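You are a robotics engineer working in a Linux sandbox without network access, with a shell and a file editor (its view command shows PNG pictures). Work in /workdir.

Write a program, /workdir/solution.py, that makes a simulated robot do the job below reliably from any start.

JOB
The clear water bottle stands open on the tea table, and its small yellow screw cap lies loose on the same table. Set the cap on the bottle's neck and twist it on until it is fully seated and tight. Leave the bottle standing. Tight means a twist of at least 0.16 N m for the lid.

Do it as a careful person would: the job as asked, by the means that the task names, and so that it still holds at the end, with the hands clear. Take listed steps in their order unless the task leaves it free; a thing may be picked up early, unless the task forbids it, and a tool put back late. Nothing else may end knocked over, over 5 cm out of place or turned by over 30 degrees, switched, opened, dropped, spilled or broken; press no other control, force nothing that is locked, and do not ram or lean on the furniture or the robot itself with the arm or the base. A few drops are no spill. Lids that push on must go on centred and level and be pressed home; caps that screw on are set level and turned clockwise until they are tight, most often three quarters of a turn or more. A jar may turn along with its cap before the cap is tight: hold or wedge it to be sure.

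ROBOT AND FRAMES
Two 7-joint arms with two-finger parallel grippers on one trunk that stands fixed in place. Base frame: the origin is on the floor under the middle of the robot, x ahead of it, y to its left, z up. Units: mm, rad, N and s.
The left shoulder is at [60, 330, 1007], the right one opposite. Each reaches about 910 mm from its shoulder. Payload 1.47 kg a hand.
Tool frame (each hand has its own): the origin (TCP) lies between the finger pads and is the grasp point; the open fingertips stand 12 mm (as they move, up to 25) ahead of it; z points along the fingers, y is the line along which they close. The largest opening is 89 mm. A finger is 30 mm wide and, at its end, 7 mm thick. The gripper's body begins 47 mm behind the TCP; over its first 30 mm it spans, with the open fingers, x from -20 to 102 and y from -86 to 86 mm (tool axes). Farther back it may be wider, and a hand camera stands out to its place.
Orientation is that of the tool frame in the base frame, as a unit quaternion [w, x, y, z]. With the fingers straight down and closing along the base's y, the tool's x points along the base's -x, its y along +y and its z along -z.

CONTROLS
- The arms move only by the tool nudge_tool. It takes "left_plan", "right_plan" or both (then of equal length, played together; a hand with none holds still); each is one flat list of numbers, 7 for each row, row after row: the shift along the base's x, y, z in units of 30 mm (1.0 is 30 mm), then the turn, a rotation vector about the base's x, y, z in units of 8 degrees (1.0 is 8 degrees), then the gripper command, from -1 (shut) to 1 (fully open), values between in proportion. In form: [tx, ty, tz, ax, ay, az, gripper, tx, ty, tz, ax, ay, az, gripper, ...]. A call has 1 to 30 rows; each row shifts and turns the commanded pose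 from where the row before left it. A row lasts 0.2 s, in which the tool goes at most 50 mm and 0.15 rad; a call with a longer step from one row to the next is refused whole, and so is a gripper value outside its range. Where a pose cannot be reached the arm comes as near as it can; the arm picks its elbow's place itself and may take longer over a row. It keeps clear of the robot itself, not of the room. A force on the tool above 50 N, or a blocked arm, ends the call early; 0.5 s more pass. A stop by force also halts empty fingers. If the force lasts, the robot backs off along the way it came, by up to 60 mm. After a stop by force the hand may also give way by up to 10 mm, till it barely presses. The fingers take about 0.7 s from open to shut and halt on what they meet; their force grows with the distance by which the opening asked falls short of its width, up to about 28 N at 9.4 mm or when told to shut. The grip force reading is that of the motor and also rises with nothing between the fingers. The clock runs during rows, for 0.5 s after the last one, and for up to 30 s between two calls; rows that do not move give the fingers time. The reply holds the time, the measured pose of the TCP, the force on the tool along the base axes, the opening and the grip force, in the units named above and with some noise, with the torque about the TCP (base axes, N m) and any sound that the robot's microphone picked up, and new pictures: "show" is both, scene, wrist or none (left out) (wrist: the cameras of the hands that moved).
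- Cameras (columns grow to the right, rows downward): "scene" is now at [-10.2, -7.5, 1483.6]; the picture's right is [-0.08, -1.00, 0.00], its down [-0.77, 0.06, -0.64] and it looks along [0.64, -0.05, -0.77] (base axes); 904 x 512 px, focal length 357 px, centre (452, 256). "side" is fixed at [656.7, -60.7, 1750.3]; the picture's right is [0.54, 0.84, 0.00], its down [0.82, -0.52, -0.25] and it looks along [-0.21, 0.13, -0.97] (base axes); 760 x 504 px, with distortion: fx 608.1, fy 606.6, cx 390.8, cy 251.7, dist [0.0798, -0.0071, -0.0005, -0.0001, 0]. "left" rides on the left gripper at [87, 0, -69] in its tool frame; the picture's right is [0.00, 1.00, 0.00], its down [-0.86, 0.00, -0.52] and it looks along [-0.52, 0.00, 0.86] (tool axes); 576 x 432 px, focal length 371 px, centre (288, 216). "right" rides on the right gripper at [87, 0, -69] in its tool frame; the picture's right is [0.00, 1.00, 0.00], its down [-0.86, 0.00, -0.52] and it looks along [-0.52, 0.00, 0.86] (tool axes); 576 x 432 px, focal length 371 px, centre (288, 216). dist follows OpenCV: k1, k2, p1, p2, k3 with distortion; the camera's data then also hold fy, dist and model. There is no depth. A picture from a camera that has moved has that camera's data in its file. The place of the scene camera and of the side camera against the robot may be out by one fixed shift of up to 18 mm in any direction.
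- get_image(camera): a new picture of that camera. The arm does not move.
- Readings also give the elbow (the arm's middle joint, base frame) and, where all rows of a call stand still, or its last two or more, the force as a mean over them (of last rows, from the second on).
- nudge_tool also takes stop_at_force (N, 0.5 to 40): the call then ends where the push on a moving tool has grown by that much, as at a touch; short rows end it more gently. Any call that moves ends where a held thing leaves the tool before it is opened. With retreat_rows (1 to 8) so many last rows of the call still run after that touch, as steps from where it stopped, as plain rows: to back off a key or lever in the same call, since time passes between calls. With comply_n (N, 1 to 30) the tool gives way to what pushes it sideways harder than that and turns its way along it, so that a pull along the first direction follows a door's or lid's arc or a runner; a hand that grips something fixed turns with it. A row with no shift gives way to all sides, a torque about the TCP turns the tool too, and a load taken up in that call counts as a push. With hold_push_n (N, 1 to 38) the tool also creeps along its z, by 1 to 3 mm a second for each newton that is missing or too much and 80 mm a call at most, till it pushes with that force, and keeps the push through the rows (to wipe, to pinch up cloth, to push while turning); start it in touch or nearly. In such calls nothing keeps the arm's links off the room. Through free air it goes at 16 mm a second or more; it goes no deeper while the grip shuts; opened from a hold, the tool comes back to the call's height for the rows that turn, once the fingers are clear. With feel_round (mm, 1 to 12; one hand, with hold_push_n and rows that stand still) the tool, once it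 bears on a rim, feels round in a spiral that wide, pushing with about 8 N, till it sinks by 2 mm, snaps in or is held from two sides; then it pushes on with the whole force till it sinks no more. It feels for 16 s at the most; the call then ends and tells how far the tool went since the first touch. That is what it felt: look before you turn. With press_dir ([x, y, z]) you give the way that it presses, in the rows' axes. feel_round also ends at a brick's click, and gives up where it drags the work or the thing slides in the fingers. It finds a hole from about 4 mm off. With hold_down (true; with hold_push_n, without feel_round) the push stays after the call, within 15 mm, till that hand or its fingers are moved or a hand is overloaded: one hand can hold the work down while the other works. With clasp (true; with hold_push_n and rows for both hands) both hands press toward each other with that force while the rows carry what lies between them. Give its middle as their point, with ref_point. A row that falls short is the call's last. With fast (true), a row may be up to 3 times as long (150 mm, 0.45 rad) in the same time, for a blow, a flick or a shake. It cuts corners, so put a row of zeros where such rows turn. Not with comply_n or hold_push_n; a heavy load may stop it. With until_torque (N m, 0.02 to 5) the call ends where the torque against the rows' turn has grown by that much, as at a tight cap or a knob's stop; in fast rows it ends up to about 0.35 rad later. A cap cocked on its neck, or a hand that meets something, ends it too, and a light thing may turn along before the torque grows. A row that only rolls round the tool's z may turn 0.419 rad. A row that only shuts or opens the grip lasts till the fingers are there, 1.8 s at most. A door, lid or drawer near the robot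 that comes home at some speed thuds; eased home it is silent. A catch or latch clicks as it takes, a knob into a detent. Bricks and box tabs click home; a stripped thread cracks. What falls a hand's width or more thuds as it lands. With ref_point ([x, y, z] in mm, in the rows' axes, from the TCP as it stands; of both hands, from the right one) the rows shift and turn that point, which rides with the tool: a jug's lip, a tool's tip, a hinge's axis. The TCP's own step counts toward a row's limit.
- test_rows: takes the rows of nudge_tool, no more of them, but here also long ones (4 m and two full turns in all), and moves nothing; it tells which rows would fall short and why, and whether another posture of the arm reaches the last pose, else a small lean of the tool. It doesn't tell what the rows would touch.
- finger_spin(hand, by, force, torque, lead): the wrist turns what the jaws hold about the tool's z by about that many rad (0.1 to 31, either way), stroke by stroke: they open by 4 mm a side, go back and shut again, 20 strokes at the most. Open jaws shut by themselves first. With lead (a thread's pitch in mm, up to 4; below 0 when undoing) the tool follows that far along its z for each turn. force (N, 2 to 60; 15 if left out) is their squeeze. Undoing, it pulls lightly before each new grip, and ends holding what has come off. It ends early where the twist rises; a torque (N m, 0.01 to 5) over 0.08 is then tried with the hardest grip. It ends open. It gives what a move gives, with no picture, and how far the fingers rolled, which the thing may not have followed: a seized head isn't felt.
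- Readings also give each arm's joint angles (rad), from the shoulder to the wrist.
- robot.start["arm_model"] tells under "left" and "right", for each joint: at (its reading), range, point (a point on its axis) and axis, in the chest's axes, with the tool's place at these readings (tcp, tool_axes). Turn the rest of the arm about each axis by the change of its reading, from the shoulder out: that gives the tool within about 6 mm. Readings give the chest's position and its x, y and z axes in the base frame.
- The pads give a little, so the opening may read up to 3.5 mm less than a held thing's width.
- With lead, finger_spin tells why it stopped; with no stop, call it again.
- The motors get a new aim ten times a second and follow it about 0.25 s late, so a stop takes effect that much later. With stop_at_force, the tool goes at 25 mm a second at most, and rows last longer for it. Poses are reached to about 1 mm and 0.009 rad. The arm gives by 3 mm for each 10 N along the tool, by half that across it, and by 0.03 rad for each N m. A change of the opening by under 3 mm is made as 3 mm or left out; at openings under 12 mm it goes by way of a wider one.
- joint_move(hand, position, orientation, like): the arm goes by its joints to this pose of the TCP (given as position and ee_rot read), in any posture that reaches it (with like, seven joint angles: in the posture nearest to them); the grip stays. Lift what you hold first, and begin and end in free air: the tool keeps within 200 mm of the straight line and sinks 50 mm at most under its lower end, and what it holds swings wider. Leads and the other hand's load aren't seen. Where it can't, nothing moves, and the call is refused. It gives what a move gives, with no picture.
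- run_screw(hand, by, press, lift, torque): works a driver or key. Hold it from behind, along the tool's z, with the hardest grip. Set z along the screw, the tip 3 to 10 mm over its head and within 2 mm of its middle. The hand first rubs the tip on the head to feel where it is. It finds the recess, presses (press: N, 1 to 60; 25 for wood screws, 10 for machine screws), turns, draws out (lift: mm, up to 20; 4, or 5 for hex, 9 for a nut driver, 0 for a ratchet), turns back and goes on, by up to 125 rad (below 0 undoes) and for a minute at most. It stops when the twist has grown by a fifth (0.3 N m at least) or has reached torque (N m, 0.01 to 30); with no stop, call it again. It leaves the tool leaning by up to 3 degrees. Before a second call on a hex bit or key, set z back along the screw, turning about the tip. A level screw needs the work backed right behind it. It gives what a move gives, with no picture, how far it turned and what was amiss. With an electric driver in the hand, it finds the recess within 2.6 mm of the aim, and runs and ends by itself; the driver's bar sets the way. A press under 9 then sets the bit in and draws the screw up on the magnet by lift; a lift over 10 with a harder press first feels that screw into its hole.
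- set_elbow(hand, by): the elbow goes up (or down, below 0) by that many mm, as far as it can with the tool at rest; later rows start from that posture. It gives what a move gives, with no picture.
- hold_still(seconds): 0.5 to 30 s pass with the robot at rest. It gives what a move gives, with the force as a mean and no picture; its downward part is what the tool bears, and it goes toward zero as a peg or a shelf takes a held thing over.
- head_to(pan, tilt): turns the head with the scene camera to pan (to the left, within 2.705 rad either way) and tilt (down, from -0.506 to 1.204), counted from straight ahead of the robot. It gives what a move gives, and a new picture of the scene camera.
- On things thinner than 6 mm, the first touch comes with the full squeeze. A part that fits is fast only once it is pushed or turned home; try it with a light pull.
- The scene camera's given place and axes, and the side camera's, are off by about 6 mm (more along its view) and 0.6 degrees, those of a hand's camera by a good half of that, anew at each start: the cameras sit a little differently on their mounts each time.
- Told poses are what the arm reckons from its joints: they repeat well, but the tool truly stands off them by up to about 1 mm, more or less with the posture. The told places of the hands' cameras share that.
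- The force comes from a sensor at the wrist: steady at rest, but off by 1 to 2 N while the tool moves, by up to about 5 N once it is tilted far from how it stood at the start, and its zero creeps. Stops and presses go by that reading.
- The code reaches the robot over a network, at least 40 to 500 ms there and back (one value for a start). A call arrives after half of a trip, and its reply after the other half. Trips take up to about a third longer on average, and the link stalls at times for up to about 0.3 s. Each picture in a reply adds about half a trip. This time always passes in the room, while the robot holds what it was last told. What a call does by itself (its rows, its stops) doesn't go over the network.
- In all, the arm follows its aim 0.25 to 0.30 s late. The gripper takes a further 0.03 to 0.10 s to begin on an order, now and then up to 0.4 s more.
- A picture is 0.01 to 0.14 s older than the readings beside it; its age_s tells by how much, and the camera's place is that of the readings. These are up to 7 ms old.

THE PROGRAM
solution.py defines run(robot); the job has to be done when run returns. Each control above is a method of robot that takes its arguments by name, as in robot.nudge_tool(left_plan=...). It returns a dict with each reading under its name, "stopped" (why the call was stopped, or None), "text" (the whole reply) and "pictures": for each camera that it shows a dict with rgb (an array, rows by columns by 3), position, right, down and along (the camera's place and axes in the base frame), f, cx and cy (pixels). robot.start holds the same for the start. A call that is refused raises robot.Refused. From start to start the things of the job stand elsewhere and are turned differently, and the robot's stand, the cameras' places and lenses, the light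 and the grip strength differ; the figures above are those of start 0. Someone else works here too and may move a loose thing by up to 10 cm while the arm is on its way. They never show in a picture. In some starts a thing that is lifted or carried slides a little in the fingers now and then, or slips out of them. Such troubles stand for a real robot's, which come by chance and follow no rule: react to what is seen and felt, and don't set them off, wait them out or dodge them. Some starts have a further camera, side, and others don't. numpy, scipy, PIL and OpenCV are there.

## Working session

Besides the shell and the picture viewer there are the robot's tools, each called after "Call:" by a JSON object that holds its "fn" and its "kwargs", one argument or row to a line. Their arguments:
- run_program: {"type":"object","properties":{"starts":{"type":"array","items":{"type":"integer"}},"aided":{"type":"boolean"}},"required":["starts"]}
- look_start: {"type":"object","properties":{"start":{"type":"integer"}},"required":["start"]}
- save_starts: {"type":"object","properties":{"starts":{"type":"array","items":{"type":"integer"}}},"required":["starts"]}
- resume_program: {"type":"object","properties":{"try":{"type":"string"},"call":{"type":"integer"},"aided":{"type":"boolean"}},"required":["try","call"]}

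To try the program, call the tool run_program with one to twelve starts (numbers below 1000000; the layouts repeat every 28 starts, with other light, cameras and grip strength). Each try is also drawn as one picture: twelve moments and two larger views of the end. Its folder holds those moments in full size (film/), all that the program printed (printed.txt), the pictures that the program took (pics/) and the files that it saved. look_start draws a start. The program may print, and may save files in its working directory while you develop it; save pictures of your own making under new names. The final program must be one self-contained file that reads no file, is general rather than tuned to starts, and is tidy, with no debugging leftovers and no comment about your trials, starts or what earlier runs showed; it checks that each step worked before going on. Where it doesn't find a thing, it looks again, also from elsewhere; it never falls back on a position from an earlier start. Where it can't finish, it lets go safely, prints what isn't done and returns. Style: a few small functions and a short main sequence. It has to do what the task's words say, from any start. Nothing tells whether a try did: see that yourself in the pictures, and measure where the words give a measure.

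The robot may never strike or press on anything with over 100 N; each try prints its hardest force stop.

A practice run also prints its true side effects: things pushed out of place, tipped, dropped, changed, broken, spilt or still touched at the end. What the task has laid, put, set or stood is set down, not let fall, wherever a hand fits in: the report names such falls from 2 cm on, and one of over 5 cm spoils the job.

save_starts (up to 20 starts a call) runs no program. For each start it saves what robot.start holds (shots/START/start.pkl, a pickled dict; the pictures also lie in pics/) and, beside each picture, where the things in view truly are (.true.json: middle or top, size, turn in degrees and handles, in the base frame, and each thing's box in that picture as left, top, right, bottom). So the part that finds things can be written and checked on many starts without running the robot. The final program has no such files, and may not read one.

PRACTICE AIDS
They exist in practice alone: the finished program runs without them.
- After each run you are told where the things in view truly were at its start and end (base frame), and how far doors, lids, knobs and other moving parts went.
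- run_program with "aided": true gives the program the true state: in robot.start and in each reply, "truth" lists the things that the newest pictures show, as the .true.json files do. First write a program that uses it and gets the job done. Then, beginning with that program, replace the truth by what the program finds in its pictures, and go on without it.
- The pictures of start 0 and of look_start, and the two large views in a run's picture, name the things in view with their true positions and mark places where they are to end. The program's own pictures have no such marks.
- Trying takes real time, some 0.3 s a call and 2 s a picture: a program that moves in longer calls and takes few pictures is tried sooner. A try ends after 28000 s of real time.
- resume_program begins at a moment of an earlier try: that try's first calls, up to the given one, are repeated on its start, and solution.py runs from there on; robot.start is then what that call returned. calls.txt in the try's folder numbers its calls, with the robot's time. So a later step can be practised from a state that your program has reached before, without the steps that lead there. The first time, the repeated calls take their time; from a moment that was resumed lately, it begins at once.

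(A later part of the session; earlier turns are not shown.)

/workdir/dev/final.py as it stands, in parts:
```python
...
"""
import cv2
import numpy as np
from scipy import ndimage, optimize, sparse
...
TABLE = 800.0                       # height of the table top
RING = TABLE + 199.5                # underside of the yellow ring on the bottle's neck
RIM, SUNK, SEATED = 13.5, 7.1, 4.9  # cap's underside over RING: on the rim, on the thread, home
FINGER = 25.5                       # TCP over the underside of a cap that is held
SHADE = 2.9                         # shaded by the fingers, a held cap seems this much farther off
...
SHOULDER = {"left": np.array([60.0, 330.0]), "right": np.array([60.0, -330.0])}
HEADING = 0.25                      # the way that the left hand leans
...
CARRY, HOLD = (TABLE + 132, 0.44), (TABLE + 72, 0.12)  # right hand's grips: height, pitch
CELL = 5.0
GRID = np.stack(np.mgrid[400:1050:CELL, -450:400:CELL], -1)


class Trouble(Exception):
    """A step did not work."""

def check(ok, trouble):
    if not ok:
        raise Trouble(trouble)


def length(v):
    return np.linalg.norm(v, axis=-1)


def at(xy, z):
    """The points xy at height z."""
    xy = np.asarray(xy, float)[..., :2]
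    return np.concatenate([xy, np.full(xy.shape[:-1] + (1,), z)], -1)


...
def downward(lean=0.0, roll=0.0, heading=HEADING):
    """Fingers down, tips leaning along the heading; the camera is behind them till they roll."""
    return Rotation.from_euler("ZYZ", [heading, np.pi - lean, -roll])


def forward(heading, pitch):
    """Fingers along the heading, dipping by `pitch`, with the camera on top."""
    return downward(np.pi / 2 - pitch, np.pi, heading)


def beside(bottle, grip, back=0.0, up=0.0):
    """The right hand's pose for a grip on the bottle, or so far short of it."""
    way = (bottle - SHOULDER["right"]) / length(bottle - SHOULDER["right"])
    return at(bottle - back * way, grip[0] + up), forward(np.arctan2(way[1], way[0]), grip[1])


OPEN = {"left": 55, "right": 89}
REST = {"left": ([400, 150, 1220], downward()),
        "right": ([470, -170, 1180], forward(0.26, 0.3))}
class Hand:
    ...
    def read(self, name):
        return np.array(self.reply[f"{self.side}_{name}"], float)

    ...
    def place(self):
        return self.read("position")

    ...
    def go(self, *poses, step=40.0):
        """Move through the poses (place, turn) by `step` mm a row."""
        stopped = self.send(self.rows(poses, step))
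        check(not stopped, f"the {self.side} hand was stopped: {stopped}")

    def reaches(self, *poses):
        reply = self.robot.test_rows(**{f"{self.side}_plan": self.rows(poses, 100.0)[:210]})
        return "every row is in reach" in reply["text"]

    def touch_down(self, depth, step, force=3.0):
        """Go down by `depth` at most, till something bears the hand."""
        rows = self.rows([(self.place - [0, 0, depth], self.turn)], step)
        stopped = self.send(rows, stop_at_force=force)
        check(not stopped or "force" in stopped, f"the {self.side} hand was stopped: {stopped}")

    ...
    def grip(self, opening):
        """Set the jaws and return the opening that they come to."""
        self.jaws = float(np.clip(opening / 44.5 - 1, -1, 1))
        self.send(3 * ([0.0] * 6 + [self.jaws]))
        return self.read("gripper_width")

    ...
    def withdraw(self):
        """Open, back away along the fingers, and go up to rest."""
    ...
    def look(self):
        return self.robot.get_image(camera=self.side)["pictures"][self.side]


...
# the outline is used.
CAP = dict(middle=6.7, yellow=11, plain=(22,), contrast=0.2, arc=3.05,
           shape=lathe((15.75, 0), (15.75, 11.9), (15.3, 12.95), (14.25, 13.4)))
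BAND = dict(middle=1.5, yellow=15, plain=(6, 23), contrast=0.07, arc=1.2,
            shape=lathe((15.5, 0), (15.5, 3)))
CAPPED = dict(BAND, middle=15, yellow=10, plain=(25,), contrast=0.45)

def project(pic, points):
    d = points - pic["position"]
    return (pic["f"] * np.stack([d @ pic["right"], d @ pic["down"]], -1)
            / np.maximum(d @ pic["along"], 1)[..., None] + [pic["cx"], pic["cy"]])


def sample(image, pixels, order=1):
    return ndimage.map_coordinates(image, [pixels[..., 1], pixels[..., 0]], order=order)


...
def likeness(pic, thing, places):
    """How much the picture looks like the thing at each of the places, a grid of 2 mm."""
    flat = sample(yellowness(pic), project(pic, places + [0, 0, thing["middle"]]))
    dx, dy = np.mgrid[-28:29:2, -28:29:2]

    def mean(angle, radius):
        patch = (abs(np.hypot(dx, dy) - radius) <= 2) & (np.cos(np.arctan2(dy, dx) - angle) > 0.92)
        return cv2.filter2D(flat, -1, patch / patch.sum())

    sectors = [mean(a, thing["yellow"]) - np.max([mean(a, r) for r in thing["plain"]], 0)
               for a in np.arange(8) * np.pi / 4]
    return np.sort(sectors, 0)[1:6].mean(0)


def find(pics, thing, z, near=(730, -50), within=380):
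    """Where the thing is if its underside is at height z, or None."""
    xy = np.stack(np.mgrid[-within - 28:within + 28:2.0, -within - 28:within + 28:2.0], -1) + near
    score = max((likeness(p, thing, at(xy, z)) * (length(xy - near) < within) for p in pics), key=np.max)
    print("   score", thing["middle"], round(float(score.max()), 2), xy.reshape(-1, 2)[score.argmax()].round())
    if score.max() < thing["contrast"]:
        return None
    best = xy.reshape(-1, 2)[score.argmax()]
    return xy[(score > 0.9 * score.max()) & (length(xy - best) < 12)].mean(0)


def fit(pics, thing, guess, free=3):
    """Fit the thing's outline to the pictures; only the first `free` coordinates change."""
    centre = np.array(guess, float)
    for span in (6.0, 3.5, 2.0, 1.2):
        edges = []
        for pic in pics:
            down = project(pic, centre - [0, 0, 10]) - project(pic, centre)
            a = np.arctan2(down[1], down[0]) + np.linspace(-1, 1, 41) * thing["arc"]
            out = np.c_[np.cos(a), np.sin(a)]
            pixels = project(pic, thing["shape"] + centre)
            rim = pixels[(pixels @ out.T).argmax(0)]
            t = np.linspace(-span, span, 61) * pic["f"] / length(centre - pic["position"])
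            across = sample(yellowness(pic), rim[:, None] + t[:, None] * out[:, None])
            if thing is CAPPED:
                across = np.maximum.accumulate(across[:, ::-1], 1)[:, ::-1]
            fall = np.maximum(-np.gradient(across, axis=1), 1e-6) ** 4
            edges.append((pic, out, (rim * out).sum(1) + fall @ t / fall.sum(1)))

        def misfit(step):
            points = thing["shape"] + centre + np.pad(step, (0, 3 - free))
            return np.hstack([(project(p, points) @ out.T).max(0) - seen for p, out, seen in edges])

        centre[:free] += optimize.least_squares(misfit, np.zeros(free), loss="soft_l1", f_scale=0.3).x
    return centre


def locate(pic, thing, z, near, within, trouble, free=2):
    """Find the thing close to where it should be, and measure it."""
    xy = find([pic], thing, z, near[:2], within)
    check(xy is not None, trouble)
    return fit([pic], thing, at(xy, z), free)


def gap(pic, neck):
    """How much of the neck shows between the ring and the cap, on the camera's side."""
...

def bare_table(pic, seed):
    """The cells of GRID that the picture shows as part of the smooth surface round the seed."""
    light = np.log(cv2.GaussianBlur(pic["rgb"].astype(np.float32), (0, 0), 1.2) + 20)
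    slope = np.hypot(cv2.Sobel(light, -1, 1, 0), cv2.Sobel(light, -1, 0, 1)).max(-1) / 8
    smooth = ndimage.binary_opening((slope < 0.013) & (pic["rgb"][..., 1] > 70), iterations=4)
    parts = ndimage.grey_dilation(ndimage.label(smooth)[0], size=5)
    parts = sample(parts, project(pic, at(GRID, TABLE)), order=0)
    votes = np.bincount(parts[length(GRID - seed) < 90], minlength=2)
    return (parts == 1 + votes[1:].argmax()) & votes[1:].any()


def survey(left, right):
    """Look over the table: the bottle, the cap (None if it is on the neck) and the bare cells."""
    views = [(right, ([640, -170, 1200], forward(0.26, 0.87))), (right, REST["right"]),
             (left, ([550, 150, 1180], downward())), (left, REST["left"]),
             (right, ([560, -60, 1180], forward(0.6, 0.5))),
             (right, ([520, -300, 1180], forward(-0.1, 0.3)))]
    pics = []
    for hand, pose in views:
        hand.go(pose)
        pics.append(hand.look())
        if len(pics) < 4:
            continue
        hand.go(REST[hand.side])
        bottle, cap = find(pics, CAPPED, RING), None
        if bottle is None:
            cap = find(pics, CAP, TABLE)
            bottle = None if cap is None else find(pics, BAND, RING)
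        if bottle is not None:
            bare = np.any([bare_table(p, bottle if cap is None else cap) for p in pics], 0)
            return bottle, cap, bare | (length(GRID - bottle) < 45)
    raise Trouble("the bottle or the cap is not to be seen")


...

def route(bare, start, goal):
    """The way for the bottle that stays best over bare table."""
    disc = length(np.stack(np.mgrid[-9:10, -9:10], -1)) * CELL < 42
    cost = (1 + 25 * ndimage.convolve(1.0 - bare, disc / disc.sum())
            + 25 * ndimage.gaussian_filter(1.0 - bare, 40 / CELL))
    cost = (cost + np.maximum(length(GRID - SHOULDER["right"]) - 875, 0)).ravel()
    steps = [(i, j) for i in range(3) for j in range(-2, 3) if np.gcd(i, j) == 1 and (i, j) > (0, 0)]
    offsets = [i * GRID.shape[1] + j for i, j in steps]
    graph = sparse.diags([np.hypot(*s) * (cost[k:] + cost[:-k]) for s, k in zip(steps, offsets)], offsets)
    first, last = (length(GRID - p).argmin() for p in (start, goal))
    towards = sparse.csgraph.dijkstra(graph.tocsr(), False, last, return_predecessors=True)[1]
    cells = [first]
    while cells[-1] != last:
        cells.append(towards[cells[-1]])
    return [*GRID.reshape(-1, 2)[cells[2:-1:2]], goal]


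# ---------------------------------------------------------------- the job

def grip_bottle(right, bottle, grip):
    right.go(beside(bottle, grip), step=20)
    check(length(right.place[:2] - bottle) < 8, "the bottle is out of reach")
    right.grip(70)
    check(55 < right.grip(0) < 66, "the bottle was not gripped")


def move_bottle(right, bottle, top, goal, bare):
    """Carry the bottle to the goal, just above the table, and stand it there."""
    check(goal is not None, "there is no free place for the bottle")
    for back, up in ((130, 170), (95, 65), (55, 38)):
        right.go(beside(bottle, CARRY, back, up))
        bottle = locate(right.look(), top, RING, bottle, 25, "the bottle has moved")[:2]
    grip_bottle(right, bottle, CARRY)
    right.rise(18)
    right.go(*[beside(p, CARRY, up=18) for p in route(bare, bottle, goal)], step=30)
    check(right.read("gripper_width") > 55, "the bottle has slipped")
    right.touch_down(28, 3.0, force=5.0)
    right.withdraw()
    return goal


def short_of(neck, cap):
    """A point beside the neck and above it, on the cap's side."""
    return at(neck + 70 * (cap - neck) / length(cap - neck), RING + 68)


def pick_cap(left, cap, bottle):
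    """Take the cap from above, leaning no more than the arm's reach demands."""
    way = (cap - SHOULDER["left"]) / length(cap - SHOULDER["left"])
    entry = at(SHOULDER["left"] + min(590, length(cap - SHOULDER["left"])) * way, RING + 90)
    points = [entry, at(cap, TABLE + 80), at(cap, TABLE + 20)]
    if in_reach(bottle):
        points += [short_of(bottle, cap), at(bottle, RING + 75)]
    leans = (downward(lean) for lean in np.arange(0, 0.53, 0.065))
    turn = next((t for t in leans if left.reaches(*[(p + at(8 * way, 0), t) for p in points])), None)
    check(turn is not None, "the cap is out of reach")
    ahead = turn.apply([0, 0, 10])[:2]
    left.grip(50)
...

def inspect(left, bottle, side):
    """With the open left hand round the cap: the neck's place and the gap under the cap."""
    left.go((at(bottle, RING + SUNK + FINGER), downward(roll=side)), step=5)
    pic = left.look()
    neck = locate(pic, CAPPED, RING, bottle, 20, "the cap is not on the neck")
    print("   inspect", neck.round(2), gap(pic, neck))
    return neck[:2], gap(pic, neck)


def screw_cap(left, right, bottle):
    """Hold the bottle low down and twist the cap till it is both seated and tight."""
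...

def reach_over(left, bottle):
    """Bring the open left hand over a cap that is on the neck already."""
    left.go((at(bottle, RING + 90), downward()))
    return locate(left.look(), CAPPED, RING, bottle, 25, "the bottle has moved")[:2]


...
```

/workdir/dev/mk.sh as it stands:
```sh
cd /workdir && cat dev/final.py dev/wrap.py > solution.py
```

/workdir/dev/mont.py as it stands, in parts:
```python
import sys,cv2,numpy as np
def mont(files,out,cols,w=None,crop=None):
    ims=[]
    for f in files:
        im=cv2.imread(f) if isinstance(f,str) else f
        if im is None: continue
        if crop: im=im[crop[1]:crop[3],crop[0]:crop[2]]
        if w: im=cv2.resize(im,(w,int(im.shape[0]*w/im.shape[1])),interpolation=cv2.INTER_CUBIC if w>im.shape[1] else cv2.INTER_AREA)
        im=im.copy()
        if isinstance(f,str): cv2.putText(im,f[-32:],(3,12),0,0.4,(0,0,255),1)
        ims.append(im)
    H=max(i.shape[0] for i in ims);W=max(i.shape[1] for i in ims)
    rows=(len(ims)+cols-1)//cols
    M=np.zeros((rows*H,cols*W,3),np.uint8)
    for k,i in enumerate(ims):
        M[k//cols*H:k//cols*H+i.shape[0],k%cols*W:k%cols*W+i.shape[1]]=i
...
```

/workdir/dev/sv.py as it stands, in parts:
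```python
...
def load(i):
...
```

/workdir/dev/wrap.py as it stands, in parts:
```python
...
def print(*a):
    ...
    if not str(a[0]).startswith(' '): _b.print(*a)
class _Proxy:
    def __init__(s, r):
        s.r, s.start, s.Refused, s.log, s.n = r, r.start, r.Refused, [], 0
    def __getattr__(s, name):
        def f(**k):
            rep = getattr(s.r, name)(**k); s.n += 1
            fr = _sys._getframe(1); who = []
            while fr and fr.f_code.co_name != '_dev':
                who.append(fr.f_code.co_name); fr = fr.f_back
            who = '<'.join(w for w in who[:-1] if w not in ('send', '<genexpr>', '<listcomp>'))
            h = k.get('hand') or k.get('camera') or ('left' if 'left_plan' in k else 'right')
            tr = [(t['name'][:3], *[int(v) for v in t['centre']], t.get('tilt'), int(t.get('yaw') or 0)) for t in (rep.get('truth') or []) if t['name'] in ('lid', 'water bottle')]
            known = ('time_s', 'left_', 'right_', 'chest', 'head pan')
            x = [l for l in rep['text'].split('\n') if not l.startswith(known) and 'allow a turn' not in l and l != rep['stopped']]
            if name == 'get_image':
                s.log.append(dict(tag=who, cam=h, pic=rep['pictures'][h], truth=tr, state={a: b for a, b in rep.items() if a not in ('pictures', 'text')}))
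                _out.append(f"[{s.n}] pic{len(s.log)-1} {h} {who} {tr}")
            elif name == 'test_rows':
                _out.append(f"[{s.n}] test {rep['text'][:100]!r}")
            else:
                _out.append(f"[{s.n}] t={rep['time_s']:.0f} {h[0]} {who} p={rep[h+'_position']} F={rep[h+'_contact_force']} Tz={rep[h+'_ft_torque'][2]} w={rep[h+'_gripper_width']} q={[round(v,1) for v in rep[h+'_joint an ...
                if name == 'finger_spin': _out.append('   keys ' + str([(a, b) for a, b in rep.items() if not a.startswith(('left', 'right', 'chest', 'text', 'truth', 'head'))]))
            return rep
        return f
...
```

View /workdir/dev/m.png

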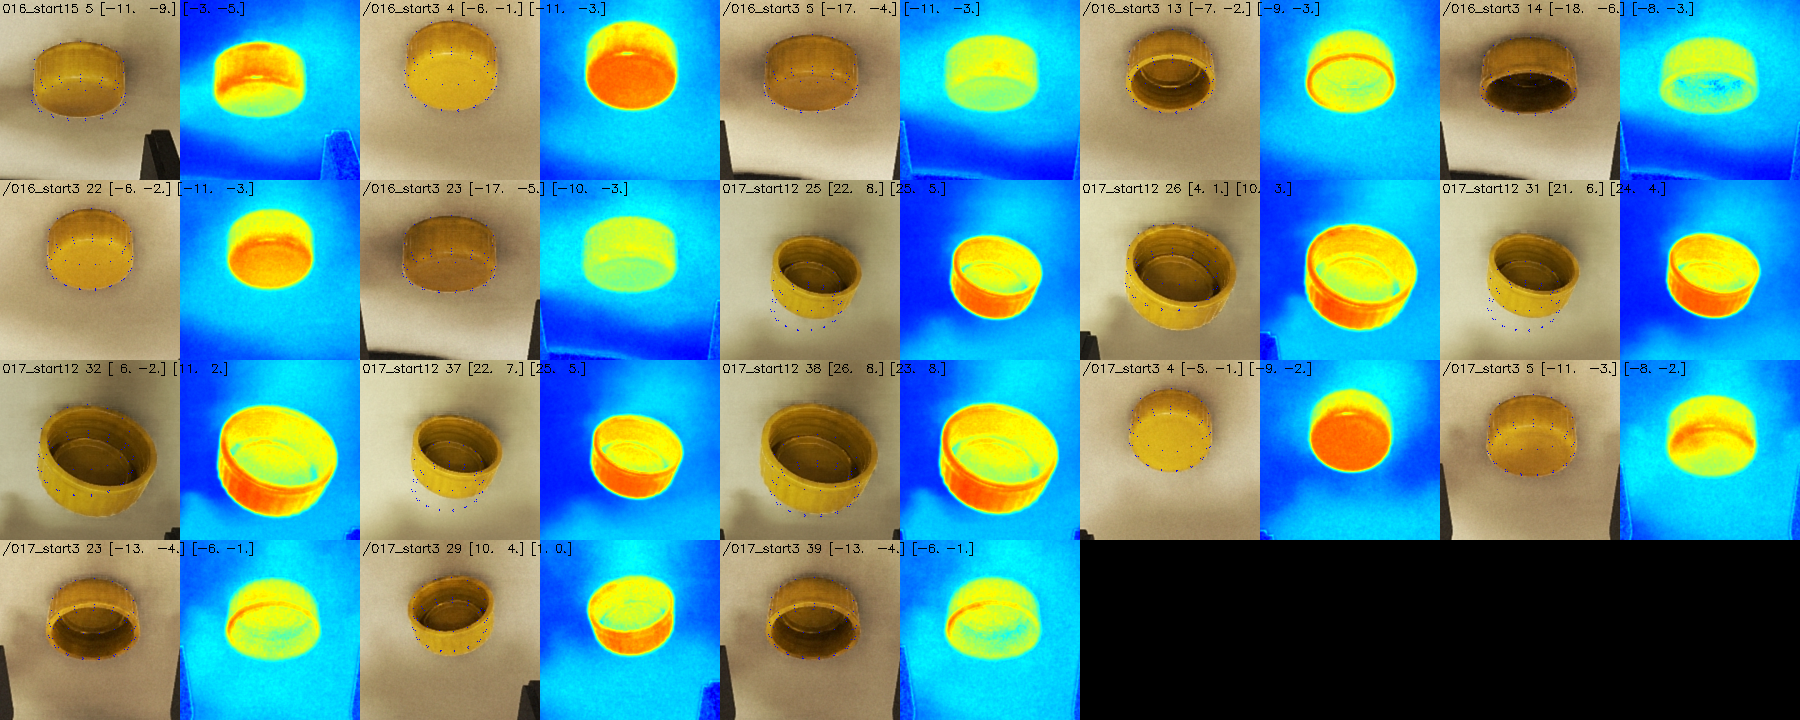

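```bash
cd /workdir; cat > dev/t16.py <<'E'
import sys,glob;sys.path.insert(0,'/workdir/dev')
import pickle,numpy as np,final as F
from final import *
sc=[]
F.print=lambda *a:sc.append(a[2])
def hollow(pic,cap):
    way=cap-pic['position'];a=np.arctan2(way[1],way[0])+np.linspace(-1,1,15)
    spokes=np.arange(8,15.1,.5)[:,None,None]*np.c_[np.cos(a),np.sin(a)]
    red=sample(pic['rgb'][...,0].astype(float),project(pic,at(cap[:2]+spokes,TABLE+13.4))).mean(1)
    return np.max(red/np.minimum.accumulate(red))
D=[]
for d in sorted(glob.glob('/workdir/runs/01[3-7]_start*')):
    L=pickle.load(open(d+'/log.pkl','rb'))
    for i,e in enumerate(L):
        if not(e['tag'].startswith('look<take') or e['tag'].startswith('look<pick_cap')):continue
        t=[t for t in e['truth'] if t[0]=='lid']
        if t:D.append((d,i,e['pic'],t[0]))
for y,pl in ((11,22),(9,30),(7,30),(10,32)):
  T=dict(CAP,yellow=y,plain=(pl,),contrast=.03);R={}
  for d,i,p,t in D:
        c=np.array(t[1:3])+.5*np.sign(t[1:3])
        xy=find([p],T,TABLE,c+[4,-3],25)
        s=fit([p],T,at(xy,TABLE),2)
        k='up' if t[4]<10 else 'down' if t[4]>170 else 'edge'
        R.setdefault(k,[]).append([*(xy-s[:2]),*(s[:2]-c),hollow(p,s),sc[-1]])
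  print('==',y,pl)
  for k,v in R.items():
    v=np.array(v);print(k,len(v),*[str(x) for x in np.percentile(v,[0,50,100],axis=0).round(2).T])
E
python3 dev/t16.py
```

```text
== 11 22
up 121 [-7.89  2.03  8.09] [-3.32  0.21  2.33] [-11.17  -0.68   5.53] [-5.28  0.29  4.52] [1.   1.02 1.47] [0.17 0.4  0.56]
down 52 [-10.02   0.84   6.41] [-3.77 -0.33  2.03] [-8.96  1.49  5.24] [-2.86  1.29  5.53] [1.31 1.47 2.71] [0.16 0.29 0.41]
edge 8 [-7.14 -3.51  9.02] [-3.75  0.85  3.94] [ 0.42 17.41 25.36] [0.06 3.4  7.93] [1.   1.01 1.6 ] [0.2  0.26 0.31]
== 9 30
up 121 [-7.86  0.6   4.15] [-3.52 -0.49  1.34] [-11.17  -0.68   5.53] [-5.28  0.29  4.52] [1.   1.02 1.47] [0.23 0.47 0.6 ]
down 52 [-11.03  -1.78   1.94] [-4.17 -1.32  1.01] [-8.96  1.49  5.24] [-2.86  1.29  5.53] [1.31 1.47 2.71] [0.21 0.36 0.47]
edge 8 [-6.99  2.95  8.29] [-4.76 -1.44  1.38] [-0.44 10.43 24.53] [0.84 2.28 7.96] [1.   1.01 1.6 ] [0.24 0.36 0.44]
== 7 30
up 121 [-9.23  0.45  4.37] [-4.83 -1.31  1.29] [-11.17  -0.68   5.53] [-5.28  0.29  4.52] [1.   1.02 1.47] [0.23 0.48 0.61]
down 52 [-10.51  -4.38   6.07] [-4.35 -2.78  0.13] [-8.96  1.49  5.24] [-2.86  1.29  5.53] [1.31 1.47 2.71] [0.22 0.38 0.48]
edge 8 [-9.78  4.56 10.88] [-5.19 -3.2   3.18] [ 0.78 10.71 25.22] [-0.3   4.51  7.96] [1.   1.01 2.58] [0.26 0.36 0.44]/workdir/dev/final.py:188: RuntimeWarning: invalid value encountered in divide
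  return cv2.filter2D(flat, -1, patch / patch.sum())
/workdir/dev/final.py:203: RuntimeWarning: Mean of empty slice.
  return xy[(score > 0.9 * score.max()) & (length(xy - best) < 12)].mean(0)
numpy/_core/_methods.py:136: RuntimeWarning: invalid value encountered in divide
  ret = um.true_divide(
Traceback (most recent call last):
  File "/workdir/dev/t16.py", line 23, in <module>
    s=fit([p],T,at(xy,TABLE),2)
  File "/workdir/dev/final.py", line 228, in fit
    centre[:free] += optimize.least_squares(misfit, np.zeros(free), loss="soft_l1", f_scale=0.3).x
                     ~~~~~~~~~~~~~~~~~~~~~~^^^^^^^^^^^^^^^^^^^^^^^^^^^^^^^^^^^^^^^^^^^^^^^^^^^^^
ValueError: Residuals are not finite in the initial point.
```

```bash
cd /workdir; sed -i 's/^for y,pl in .*/for y,pl in ((9,29),):/' dev/t16.py; cat >> dev/t16.py <<'E'
  for d,i,p,t in D:
        c=np.array(t[1:3])+.5*np.sign(t[1:3])
        xy=find([p],T,TABLE,c+[4,-3],25)
        s=fit([p],T,at(xy,TABLE),2);h=hollow(p,s)
        if t[4]<10 and h>1.1 or t[4]>170 and h<1.36 or 10<t[4]<170:print(d[-11:],i,t[4],round(p['position'][2]),(xy-c).round(),(s[:2]-c).round(),round(h,2))
E
python3 dev/t16.py
```

```text
== 9 29
up 121 [-7.84  0.59  3.91] [-3.66 -0.6   1.34] [-11.17  -0.68   5.53] [-5.28  0.29  4.52] [1.   1.02 1.47] [0.22 0.47 0.6 ]
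down 52 [-11.03  -1.53   2.89] [-3.88 -1.11  1.14] [-8.96  1.49  5.24] [-2.86  1.29  5.53] [1.31 1.47 2.71] [0.21 0.36 0.47]
edge 8 [-7.14  3.41  7.89] [-3.73 -1.7   1.55] [-0.44 11.93 24.67] [0.85 3.52 8.13] [1.   1.01 1.82] [0.24 0.34 0.43]
013_start29 8 0 886 [-3. -2.] [-2. -1.] 1.1
014_start42 8 0 884 [-3. -1.] [-2. -0.] 1.16
014_start44 8 0 879 [-6. -3.] [-0. -1.] 1.3
014_start45 8 0 880 [-0. -3.] [ 0. -3.] 1.47
014_start55 8 0 881 [-3. -0.] [-2. -0.] 1.31
015_start55 27 0 878 [-7. -1.] [-1.  1.] 1.22
015_start55 33 0 871 [-8. -1.] [-1.  1.] 1.22
015_start55 39 0 876 [-6. -2.] [-1.  0.] 1.3
015_start55 49 0 869 [-9. -2.] [-1.  0.] 1.27
016_start11 5 0 868 [-7.  2.] [-2.  4.] 1.16
016_start12 14 180 870 [-3. -1.] [5. 2.] 1.31
016_start15 5 0 869 [-9. -8.] [-3. -5.] 1.24
016_start18 5 0 870 [-3. -2.] [-1. -0.] 1.15
016_start27 5 0 868 [-3. -3.] [3. 1.] 1.25
016_start27 22 180 896 [ 1. -0.] [5. 1.] 1.33
016_start27 23 180 869 [-6. -3.] [3. 1.] 1.33
/016_start3 5 0 869 [-14.  -3.] [-11.  -3.] 1.21
/016_start3 23 0 868 [-14.  -4.] [-10.  -3.] 1.19
/016_start5 5 0 869 [-5. -4.] [-0. -2.] 1.3
/016_start7 5 0 868 [-6. -3.] [-1.  0.] 1.21
017_start11 31 180 892 [-3.  1.] [-0.  4.] 1.35
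017_start12 25 90 920 [18.  3.] [11.  2.] 1.04
017_start12 26 90 893 [23.  5.] [22.  8.] 1.01
017_start12 31 90 921 [18.  2.] [10.  1.] 1.01
017_start12 32 90 893 [22.  6.] [25.  8.] 1.0
017_start12 37 90 920 [19.  4.] [13.  5.] 1.0
017_start12 38 90 892 [22.  5.] [22.  8.] 1.0
017_start23 29 180 892 [-1.  2.] [3. 4.] 1.35
017_start27 40 180 947 [3. 1.] [3. 1.] 1.32
/017_start3 29 90 920 [7. 3.] [-0.  2.] 1.01
/017_start3 30 90 893 [-7. -2.] [0. 1.] 1.82
```

```bash
cd /workdir; cat > dev/t18.py <<'E'
import sys,glob;sys.path.insert(0,'/workdir/dev')
import pickle,numpy as np,final as F
from final import *
sc=[]
F.print=lambda *a:sc.append(a[2])
def surveys(pat):
  for d in sorted(glob.glob(pat)):
    try:L=pickle.load(open(d+'/log.pkl','rb'))
    except Exception:continue
    i=0
    while i<len(L):
        if L[i]['tag'].startswith('look<survey') and i+3<len(L) and all(L[i+k]['tag'].startswith('look<survey') for k in range(4)) and [L[i+k]['cam'] for k in range(4)]==['right','right','left','left']:
            T={}
            for e in L[i:i+4]:
                for t in e['truth']:T[t[0]]=t
            if 'lid' not in T:
                for e in L[i+4:i+6]:
                    for t in e['truth']:
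                        if t[0]=='lid' and ('take' in e['tag'] or 'pick' in e['tag']):T.setdefault('lid',t)
            yield d.split('/')[-1],i,[e['pic'] for e in L[i:i+4]],T
            i+=4
        else:i+=1
def even(pic,cap):
    g=np.stack(np.mgrid[-15:15.1:1,-15:15.1:1],-1);r=length(g)
    v=sample(pic['rgb'][...,0].astype(float),project(pic,at(cap[:2]+g,TABLE+13.4)))
    return v[r<9].mean()/v[(r>12)&(r<15)].mean(), np.percentile(v[r<12],10)/np.percentile(v[r<15],90)
if __name__=='__main__':
  R={}
  T=dict(CAP,contrast=.03)
  for d,i,pics,tr in surveys('/workdir/runs/01[3-7]_start*'):
    t=tr.get('lid')
    if not t or t[3]>830:continue
    c=np.array(t[1:3])+.5*np.sign(t[1:3]);k='up' if t[4]<10 else 'down' if t[4]>170 else 'edge'
    for j,p in enumerate(pics):
        xy=find([p],T,TABLE,c,20)
        if xy is None or sc[-1]<.15: R.setdefault((k,j,'miss'),[]).append([sc[-1]]);continue
        s=fit([p],T,at(xy,TABLE),2)
        R.setdefault((k,j),[]).append([*even(p,s),sc[-1],length(s[:2]-c)])
  for k,v in sorted(R.items(),key=str):
    v=np.array(v);print(k,len(v),*[str(x) for x in np.percentile(v,[0,50,100],axis=0).round(2).T])
E
python3 dev/t18.py
```

```text
('down', 0) 29 [0.82 0.92 1.03] [0.36 0.55 0.61] [0.24 0.32 0.47] [0.75 3.2  8.19]
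('down', 1) 27 [0.73 0.85 0.9 ] [0.53 0.63 0.72] [0.27 0.33 0.5 ] [0.89 4.03 8.96]
('down', 1, 'miss') 2 [0.02 0.02 0.02]
('down', 2) 29 [0.83 0.9  1.06] [0.49 0.58 0.7 ] [0.32 0.39 0.47] [2.23 5.04 9.73]
('down', 3) 29 [0.75 0.83 0.97] [0.52 0.6  0.74] [0.3  0.38 0.46] [ 2.21  5.78 10.75]
('edge', 0) 6 [0.99 1.06 1.08] [0.25 0.55 0.56] [0.26 0.32 0.32] [ 4.96  9.69 10.42]
('edge', 1) 6 [0.98 0.99 1.07] [0.46 0.5  0.78] [0.21 0.42 0.43] [7.42 9.   9.8 ]
('edge', 2) 6 [1.03 1.05 1.09] [0.53 0.56 0.86] [0.35 0.44 0.45] [ 7.55  8.15 10.15]
('edge', 3) 6 [0.88 0.92 1.06] [0.38 0.43 0.82] [0.35 0.4  0.41] [ 6.3  10.17 11.76]
('up', 0) 58 [1.02 1.05 1.25] [0.74 0.98 0.99] [0.16 0.49 0.55] [ 0.65  4.08 10.96]
('up', 1) 51 [1.02 1.03 1.21] [0.7  0.98 0.99] [0.15 0.47 0.54] [ 0.49  4.62 11.51]
('up', 1, 'miss') 7 [0.01 0.02 0.14]
('up', 2) 58 [1.   1.03 1.05] [0.63 0.98 0.99] [0.2  0.52 0.57] [0.3  4.78 9.8 ]
('up', 3) 58 [1.01 1.02 1.04] [0.96 0.98 0.99] [0.4  0.5  0.55] [ 0.55  5.47 14.16]
```

```bash
cd /workdir; cat dev/sv.py; cat > dev/t19.py <<'E'
import sys,glob;sys.path.insert(0,'/workdir/dev')
from t18 import *
from multiprocessing import Pool
CAP2=dict(CAP,yellow=9,plain=(29,))
def agree(pics,thing,z):
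    within=380;xy=np.stack(np.mgrid[-within-30:within+30:2.0,-within-30:within+30:2.0],-1)+(730,-50)
    s=np.array([likeness(p,thing,at(xy,z)) for p in pics])
    a=np.sort(ndimage.maximum_filter(s,(1,13,13)),0)[-2]*(length(xy-(730,-50))<within)
    return xy,s,a
def job(a):
    d,i,pics,tr=a;out=[]
    lid,bot=tr.get('lid'),tr.get('wat')
    capped=lid is not None and lid[3]>990
    for name,thing,z,t in (('CAP',CAP2,TABLE,None if capped else lid),('BAND',BAND,RING,None if capped else bot),('CAPPED',CAPPED,RING,bot if capped else None)):
        if lid is None or bot is None: continue
        if name=='BAND' and capped: continue
        xy,s,a=agree(pics,thing,z)
        near=np.zeros(a.shape,bool) if t is None else length(xy-t[1:3])<40
        out.append((name,d,i,None if t is None else a[near].max(),a[~near].max(),None if t is None else s[:,near].max(),s[:,~near].max(),lid[4]))
    return out
if __name__=='__main__':
    S=list(surveys('/workdir/runs/01[1-7]_start*'))
    with Pool(8) as P:R=sum(P.map(job,S),[])
    for n in ('CAP','BAND','CAPPED'):
        r=[x for x in R if x[0]==n];t=[x for x in r if x[3] is not None]
        print(n,len(r),len(t))
        print(' true low ',[(x[1][1:],x[2],round(float(x[3]),2),round(float(x[5]),2),x[7]) for x in sorted(t,key=lambda x:x[3])[:5]])
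        print(' false high',[(x[1][1:],x[2],round(float(x[4]),2),round(float(x[6]),2),x[7]) for x in sorted(r,key=lambda x:-x[4])[:5]])
E
nproc; time python3 dev/t19.py
```

```text
import sys,pickle,glob,cv2,numpy as np,json
sys.path.insert(0,'/workdir/dev')
from mont import mont
def load(i):
    d=sorted(glob.glob(f'/workdir/runs/01[0-2]_start{i}/log.pkl'))[-1]
    return {e['tag']:e['pic'] for e in pickle.load(open(d,'rb'))}
def truth(i):
    b=json.load(open(f'/workdir/shots/{i%28}/pics/000_scene.true.json'))['things'][0]['centre']
    return np.array(b[:2]),np.array(CAPS[i%28],float)
CAPS=[(670,50),(720,50),(670,0),(670,0),(720,50),(570,100),(670,50),(670,100),(720,50),(670,50),(720,50),(720,0),(720,50),(720,100),(720,50),(720,100),(770,100),(720,0),(670,100),(770,100),(720,50),(670,50),(720,0),(720,50),(670,0),(670,50),(670,50),(720,0)]
if __name__=='__main__':
    ims=[]
    for i in map(int,sys.argv[1:]):
        L=load(i)
        for t in ('L1','L2','R1','R2'):
            im=L[t]['rgb'][...,::-1].copy();cv2.putText(im,f'{i} {t}',(5,20),0,.7,(0,0,255),2);ims.append(im)
    mont(ims,'/workdir/dev/m.png',4,480)
2
CAP 116 93
 true low  [('15_start45', 9, 0.38, 0.4, 180), ('17_start27', 9, 0.38, 0.39, 180), ('16_start27', 18, 0.39, 0.41, 180), ('17_start27', 35, 0.4, 0.4, 180), ('17_start27', 17, 0.4, 0.41, 180)]
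 false high [('15_start40', 16, 0.32, 0.37, 0), ('15_start40', 32, 0.32, 0.37, 0), ('15_start40', 24, 0.32, 0.37, 0), ('15_start36', 23, 0.31, 0.53, 0), ('15_start40', 20, 0.31, 0.37, 0)]
BAND 93 93
 true low  [('17_start21', 24, 0.07, 0.21, 180), ('17_start5', 49, 0.07, 0.21, 0), ('15_start32', 0, 0.07, 0.21, 0), ('16_start5', 0, 0.07, 0.22, 0), ('17_start21', 17, 0.07, 0.21, 0)]
 false high [('15_start55', 44, 0.02, 0.02, 0), ('15_start45', 9, 0.02, 0.03, 180), ('17_start25', 49, 0.02, 0.03, 0), ('17_start21', 33, 0.02, 0.04, 0), ('17_start21', 17, 0.02, 0.04, 0)]
CAPPED 116 23
 true low  [('15_start32', 23, 0.4, 0.5, 0), ('15_start47', 12, 0.43, 0.45, 0), ('15_start31', 23, 0.44, 0.49, 0), ('15_start34', 30, 0.49, 0.53, 0), ('15_start42', 23, 0.52, 0.57, 0)]
 false high [('15_start36', 23, 0.49, 0.39, 0), ('15_start32', 16, 0.4, 0.17, 0), ('15_start36', 16, 0.38, 0.18, 0), ('15_start51', 16, 0.38, 0.27, 0), ('15_start51', 23, 0.36, 0.33, 0)]
real	9m4.958s
user	17m19.372s
sys	0m21.327s
```

```bash
cd /workdir; cp dev/final.py dev/final_v2.py; python3 - <<'E'
s=open('dev/final.py').read()
def rep(a,b):
    global s
    assert s.count(a)==1,(s.count(a),a)
    s=s.replace(a,b)
rep('''import cv2
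import numpy''','''from collections import namedtuple

import cv2
import numpy''')
rep('''GRID = np.stack(np.mgrid[400:1050:CELL, -450:400:CELL], -1)
''','''GRID = np.stack(np.mgrid[400:1050:CELL, -450:400:CELL], -1)

# The cap is None once it is on the neck; bare marks the cells of GRID that are free table.
Scene = namedtuple("Scene", "bottle cap top_up bare")
''')
rep('''def at(xy, z):''','''def unit(v):
    return v / length(v)


def at(xy, z):''')
rep('''    way = (bottle - SHOULDER["right"]) / length(bottle - SHOULDER["right"])
''','''    way = unit(bottle - SHOULDER["right"])
''')
rep('''        """Go down by `depth` at most, till something bears the hand."""''','''        """Go down by `depth` at most, and tell whether something came to bear the hand."""''')
rep('''f"the {self.side} hand was stopped: {stopped}")

    def rise''','''f"the {self.side} hand was stopped: {stopped}")
        return bool(stopped)

    def rise''')
rep('yellow=11, plain=(22,), contrast=0.2,','yellow=9, plain=(29,), contrast=0.17,')
rep('contrast=0.45)','contrast=0.3)')
rep('np.mgrid[-28:29:2, -28:29:2]','np.mgrid[-30:31:2, -30:31:2]')
a=s.index('def find(');b=s.index('def fit(')
s=s[:a]+'''def find(pics, thing, z, near=(730, -50), within=380):
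    """Where the thing is if its underside is at height z, or None; the two best views decide."""
    xy = np.stack(np.mgrid[-within - 30:within + 30:2.0, -within - 30:within + 30:2.0], -1) + near
    scores = np.array([likeness(p, thing, at(xy, z)) for p in pics]) * (length(xy - near) < within)
    agreed = np.sort(ndimage.maximum_filter(scores, (1, 13, 13)), 0)[-2:].mean(0)
    if agreed.max() < thing["contrast"]:
        return None
    score = max(scores * (length(xy - xy[agreed == agreed.max()].mean(0)) < 30), key=np.max)
    return xy[(score > 0.9 * score.max()) & (length(xy - xy[score == score.max()][0]) < 12)].mean(0)


'''+s[b:]
a=s.index('def bare_table(')
s=s[:a]+'''def lies_top_up(pics, cap):
    """Whether the loose cap shows its even top, not its dark hollow or its side."""
    disc = np.stack(np.mgrid[-15:16, -15:16], -1)
    evenness = []
    for pic in pics:
        xy = find([pic], CAP, TABLE, cap, 20)
        if xy is not None:
            top = at(disc, 13.4) + fit([pic], CAP, at(xy, TABLE), free=2)
            red = sample(pic["rgb"][..., 0] + 1.0, project(pic, top))
            evenness.append(np.percentile(red[length(disc) < 12], 10) / np.percentile(red[length(disc) < 15], 90))
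    return np.percentile(evenness or [1], 75) > 0.88


'''+s[a:]
a=s.index('def survey(')
s=s[:a]+'''def read_scene(pics, first):
    """What the pictures show, or None if the bottle or the cap is missing from them."""
    bottle, cap = find(pics, CAPPED, RING), None
    if bottle is None:
        bottle, cap = find(pics, BAND, RING), find(pics, CAP, TABLE)
        if bottle is None or cap is None:
            return None
    seed = next(p for p in (first and first.cap, cap, bottle) if p is not None)
    bare = np.any([bare_table(p, seed) for p in pics], 0) | (length(GRID - bottle) < 45)
    return Scene(bottle, cap, cap is None or lies_top_up(pics, cap), bare)


def survey(left, right, first):
    """Look over the table from four places, and from more while something is missing."""
    views = [(right, ([640, -170, 1200], forward(0.26, 0.87))), (right, REST["right"]),
             (left, ([550, 150, 1180], downward())), (left, REST["left"]),
             (right, ([560, -60, 1180], forward(0.6, 0.5))),
             (right, ([520, -300, 1180], forward(-0.1, 0.3))),
             (right, ([700, -30, 1200], forward(0.6, 0.87))),
             (left, ([560, 260, 1180], downward(0.3)))]
    pics = []
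    for hand, pose in views:
        hand.go(pose)
        pics.append(hand.look())
        if len(pics) >= 4:
            hand.go(REST[hand.side])
            scene = read_scene(pics, first)
            if scene:
                return scene
    return None


# ---------------------------------------------------------------- planning

def in_reach(xy, side):
    """Whether that hand can work on a bottle that stands at xy."""
    return length(xy - SHOULDER[side]) < {"left": 649, "right": 860}[side]


def clear_of(xy, cap, margin=0):
    """Whether a bottle at xy leaves room for the left arm at the cap."""
    way = unit(SHOULDER["left"] - cap)
    under_arm = cap + np.clip((xy - cap) @ way, 0, 300)[..., None] * way
    return (length(xy - cap) > 135 + margin) & (length(xy - under_arm) > 95 + margin)


def best_spot(bare, allowed, near, enough):
    """The allowed place with enough bare table round it, or else the most; None if there is none."""
    room = ndimage.distance_transform_edt(bare, sampling=CELL) * allowed
    score = np.minimum(room, enough) - 0.01 * length(GRID - near)
    return GRID.reshape(-1, 2)[score.argmax()] if room.flat[score.argmax()] > 15 else None


def work_spot(scene):
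    """Where the bottle should stand to be closed, or None if the cap lies in the way."""
    def fits(xy):
        return in_reach(xy, "left") & in_reach(xy, "right") & (scene.cap is None or clear_of(xy, scene.cap))

    return scene.bottle if fits(scene.bottle) else best_spot(scene.bare, fits(GRID), SHOULDER["left"], 55)


def cap_spot(first):
    """A roomy place for handling the cap, near where it lay at first."""
    span = length(GRID - SHOULDER["left"])
    spot = best_spot(first.bare | (length(GRID - first.cap) < 45), (590 < span) & (span < 750), first.cap, 85)
    check(spot is not None, "there is no free place for the cap")
    return spot


def parking_spot(scene, spot):
    """Where the bottle should stand while the cap is brought to the spot and turned over."""
    def fits(xy):
        clear = [clear_of(xy, p, margin=40) for p in np.linspace(scene.cap, spot, 4)]
        return in_reach(xy, "right") & np.all(clear, 0)

    return scene.bottle if fits(scene.bottle) else best_spot(scene.bare, fits(GRID), SHOULDER["right"], 85)


'''+s[s.index('def route('):s.index('# ---------------------------------------------------------------- the job')]+'''# ---------------------------------------------------------------- the bottle

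def grip_bottle(right, bottle, grip):
    right.go(beside(bottle, grip), step=20)
    check(length(right.place[:2] - bottle) < 8, "the bottle is out of reach")
    right.grip(70)
    check(55 < right.grip(0) < 66, "the bottle was not gripped")


def carry_bottle(right, points):
    """Carry the bottle just above the table, lower it, and tell whether it stands."""
    right.go(*[beside(p, CARRY, up=18) for p in points], step=30)
    return right.touch_down(28, 3.0, force=5.0)


def move_bottle(right, scene, goal):
    """Stand the bottle at the goal, unless it is there already."""
    check(goal is not None, "there is no free place for the bottle")
    if goal is scene.bottle:
        return
    bottle, top = scene.bottle, CAPPED if scene.cap is None else BAND
    for back, up in ((130, 170), (95, 65), (55, 38)):
        right.go(beside(bottle, CARRY, back, up))
        bottle = locate(right.look(), top, RING, bottle, 25, "the bottle has moved")[:2]
    points = route(scene.bare, bottle, goal)
    grip_bottle(right, bottle, CARRY)
    right.rise(18)
    if not carry_bottle(right, points):
        carry_bottle(right, [*points[::-1], bottle])
        raise Trouble("the bottle found nothing to stand on")
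    right.withdraw()


# ---------------------------------------------------------------- the cap

def grip_cap(left, cap, later, lean=0.0, short=0.0):
    """Grip the cap from above, leaning as the reach for it and for the later points demands."""
    way = unit(cap - SHOULDER["left"])
    entry = at(SHOULDER["left"] + min(590, length(cap - SHOULDER["left"])) * way, RING + 90)
    points = [p + at(8 * way, 0) for p in (entry, at(cap, TABLE + 80), at(cap, TABLE + 20), *later)]
    turns = map(downward, np.arange(lean, 0.53, 0.065))
    turn = next((t for t in turns if left.reaches(*[(p, t) for p in points])), None)
    check(turn is not None, "the cap is out of reach")
    left.grip(OPEN["left"])
    left.go((entry, turn), (at(cap, TABLE + 80), turn))
    cap = locate(left.look(), CAP, TABLE, cap, 25, "the cap has moved")
    left.go((cap + [-short, 0, 62], turn), step=10)
    left.touch_down(44, 2.5)
    check(left.place[2] < TABLE + 31.5, "the fingers did not get down round the cap")
    left.rise(2.8)
    check(10 < left.grip(0) < 35, "the cap was not gripped")


def lay_cap(left, spot, turn):
    left.go((at(spot, TABLE + 42), turn), step=15)
    left.touch_down(26, 2.0)
    left.grip(48)


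def topple_cap(left):
    """Nudge a cap that stands on edge between the jaws both ways, so that it falls flat."""
    left.grip(OPEN["left"])
    above, across = left.place + [0, 0, 15], left.turn.apply([0, 36, 0])
    left.go(*[(above + k * across, left.turn) for k in (0, 1, -1)], step=5)


def turn_cap_over(left, spot):
    """Tip the cap onto its edge, take it anew, and tip it on till its top comes up."""
    way = unit(spot - SHOULDER["left"])
    heading, lean = np.arctan2(way[1], way[0]), np.arccos(-left.turn.apply([0, 0, 1])[2])
    left.go((at(spot, TABLE + 42), downward(lean, np.pi / 2)), (at(spot, TABLE + 42), downward(0.5, np.pi, heading)))
    lay_cap(left, spot, downward(1.535 - lean, np.pi, heading))
    spot, steep = spot + 18 * way, downward(0.35, np.pi, heading)
    left.go((left.place + [0, 0, 7], left.turn), (at(spot, TABLE + 31), steep), step=8)
    check(left.grip(0) > 10, "the cap did not stay on its edge")
    lay_cap(left, spot, downward(1.2, np.pi, heading))
    left.go((left.place + [0, 0, 50], left.turn), (at(spot, TABLE + 80), steep))


def right_cap(left, right, scene, spot):
    """Bring a cap that lies badly to the spot, with its top up."""
    move_bottle(right, scene, parking_spot(scene, spot))
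    grip_cap(left, scene.cap, [at(spot, TABLE + 42)], lean=0.3, short=4)
    if left.read("gripper_width") < 22:
        return topple_cap(left)
    left.go((at(left.place, TABLE + 42), left.turn), (at(spot, TABLE + 42), left.turn), step=20)
    return lay_cap(left, spot, left.turn) if scene.top_up else turn_cap_over(left, spot)


def seek_neck(left, bottle):
    """Lower the cap over the neck, trying close by wherever it lands on the rim."""
    turn, first, along = left.turn, left.look(), Rotation.from_euler("z", HEADING)
    neck = locate(first, BAND, RING, bottle, 25, "the bottle has moved")
    offsets = [(0.65 * i, 1.1 * j, 0) for i in range(-6, 7) for j in (-1, 0, 1) if (i + j) % 2 == 0]
    offsets = along.apply(sorted(offsets, key=lambda o: np.hypot(o[0], 1.9 * o[1])))
    for tries in (7, len(offsets)):
        left.go((at(neck, RING + 75), turn), step=20)
        pic = left.look()
        neck = fit([first, pic], BAND, locate(pic, BAND, RING, neck, 12, "the bottle has moved"))
        held = locate(pic, CAP, left.place[2] - FINGER, left.place, 15, "the cap has slipped", free=3)
        aim = left.place + neck - held + along.apply([SHADE, 0, 0])
        for offset in offsets[:tries]:
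            left.go((aim + offset + [0, 0, RIM + 3], turn), step=10)
            left.touch_down(14, 1.2)
            if left.place[2] - aim[2] < (RIM + SUNK) / 2:
                left.grip(OPEN["left"])
                return neck[:2]
    raise Trouble("the cap does not go over the neck")


def set_cap(left, bottle, cap):
    """Take the cap to the neck and set it on; where that fails, lay it back."""
    way = unit(cap - bottle)
    climb = [at(cap, TABLE + 80), at(bottle + min(160, length(cap - bottle)) * way, RING - 15),
             at(bottle + 70 * way, RING + 68)]
    grip_cap(left, cap, [*climb, at(bottle, RING + 75)])
    check(left.read("gripper_width") > 28, "the cap does not lie flat")
    left.go(*[(p, left.turn) for p in climb], step=30)
    try:
        return seek_neck(left, bottle)
    finally:
        if left.holding:
            left.go(*[(p, left.turn) for p in (at(left.place, RING + 75), *climb[::-1])], step=30)
            lay_cap(left, cap, left.turn)


def reach_over(left, bottle):
    """Bring the open left hand over a cap that is on the neck already."""
    left.go((at(bottle, RING + 90), downward()))
    return locate(left.look(), CAPPED, RING, bottle, 25, "the bottle has moved")[:2]


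'''+s[s.index('def inspect('):s.index('def reach_over(')].replace('''    print("   inspect", neck.round(2), gap(pic, neck))
''','')+'''# ---------------------------------------------------------------- the job

def close_bottle(left, right, scene, first):
    """Take the next step towards a closed bottle, and tell whether it is closed now."""
    goal = work_spot(scene)
    if scene.cap is not None and (goal is None or not scene.top_up):
        right_cap(left, right, scene, cap_spot(first))
        return False
    move_bottle(right, scene, goal)
    screw_cap(left, right, reach_over(left, goal) if scene.cap is None else set_cap(left, goal, scene.cap))
    return True


def let_go(left, right):
    """Set down what is held, and take both hands away."""
    for hand in (left, right):
        if hand.holding:
            hand.touch_down(28, 3.0, force=5.0)
        hand.withdraw()


def run(robot):
    left, right = Hand(robot, "left"), Hand(robot, "right")
    right.go(([450, -220, 1200], downward(heading=-1.44)), ([470, -170, 1190], forward(0.26, 1.05)))
    first, closed = None, False
    for _ in range(20):
        scene = survey(left, right, first)
        if scene is None:
            print("The bottle or the cap is not to be seen.")
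            break
        first = first or scene
        if closed and length(scene.bottle - first.bottle) < 45:
            print("Done: the cap is seated and tight, and the bottle stands in its place.")
            return
        try:
            if closed:
                move_bottle(right, scene, first.bottle)
            else:
                closed = close_bottle(left, right, scene, first)
        except Trouble as trouble:
            print(f"Trouble: {trouble}.")
        let_go(left, right)
    print("Not done:", "the bottle is not back in its place." if closed else "the cap is not screwed on.")
'''
open('dev/final.py','w').write(s)
w=open('dev/wrap.py').read()
w=w.replace("class _Proxy:","""def _spy(name, show):
    f = globals()[name]
    def g(*a, **k):
        r = f(*a, **k); print('   ' + name, show(r, a)); return r
    globals()[name] = g
_rd = lambda v: None if v is None else np.round(v, 1).tolist()
_spy('locate', lambda r, a: _rd(r)); _spy('gap', lambda r, a: _rd(r))
_spy('read_scene', lambda r, a: r and (_rd(r.bottle), _rd(r.cap), bool(r.top_up)))
for _n in ('work_spot', 'cap_spot', 'parking_spot'): _spy(_n, lambda r, a: _rd(r))
class _Proxy:""").replace("not in ('send',","not in ('g', 'send',")
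open('dev/wrap.py','w').write(w)
E
grep -n 'print(' dev/final.py; python3 -c "
import sys;sys.path.insert(0,'dev');import final"; wc -l dev/final.py; cat dev/lay.py | head -30
```

```text
565:            print("The bottle or the cap is not to be seen.")
569:            print("Done: the cap is seated and tight, and the bottle stands in its place.")
577:            print(f"Trouble: {trouble}.")
579:    print("Not done:", "the bottle is not back in its place." if closed else "the cap is not screwed on.")
579 dev/final.py
import pickle,json,numpy as np,cv2
def ray(p,u,v):
    d=p['along']+p['right']*(u-p['cx'])/p['f']+p['down']*(v-p['cy'])/p['f'];return d
def onz(p,u,v,z):
    d=ray(p,u,v);return p['position']+d*(z-p['position'][2])/d[2]
def ortho(p,z,x0=450,x1=1150,y0=-900,y1=400,res=2):
    X,Y=np.meshgrid(np.arange(x1,x0,-res),np.arange(y1,y0,-res),indexing='ij')
    P=np.stack([X,Y,np.full(X.shape,z)],-1)-p['position']
    w=P@p['along'];u=p['cx']+p['f']*(P@p['right'])/w;v=p['cy']+p['f']*(P@p['down'])/w
    return cv2.remap(p['rgb'],u.astype('f'),v.astype('f'),cv2.INTER_LINEAR)
if __name__=='__main__':
  for i in range(28):
    s=pickle.load(open(f'shots/{i}/start.pkl','rb'))
    p=s['pictures']['scene']
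    h=cv2.cvtColor(p['rgb'],cv2.COLOR_RGB2HSV)
    m=((h[...,1]>170)&(h[...,0]>10)&(h[...,0]<35)&(h[...,2]>80)).astype('uint8')
    n,l,st,c=cv2.connectedComponentsWithStats(m)
    b=json.load(open(f'shots/{i}/pics/000_scene.true.json'))['things'][0]['centre']
    for k in range(1,n):
        if 30<st[k,4]<250:
            q=onz(p,*c[k],807)
            if 400<q[0]<900 and abs(q[1])<300: print(i,q.round(),'dL %.0f'%np.hypot(q[0]-60,q[1]-330),'bottle',b[:2],'dR %.0f dL %.0f'%(np.hypot(b[0]-60,b[1]+330),np.hypot(b[0]-60,b[1]-330)),'cap-bottle %.0f'%np.hypot(*(q[:2]-b[:2])))
```

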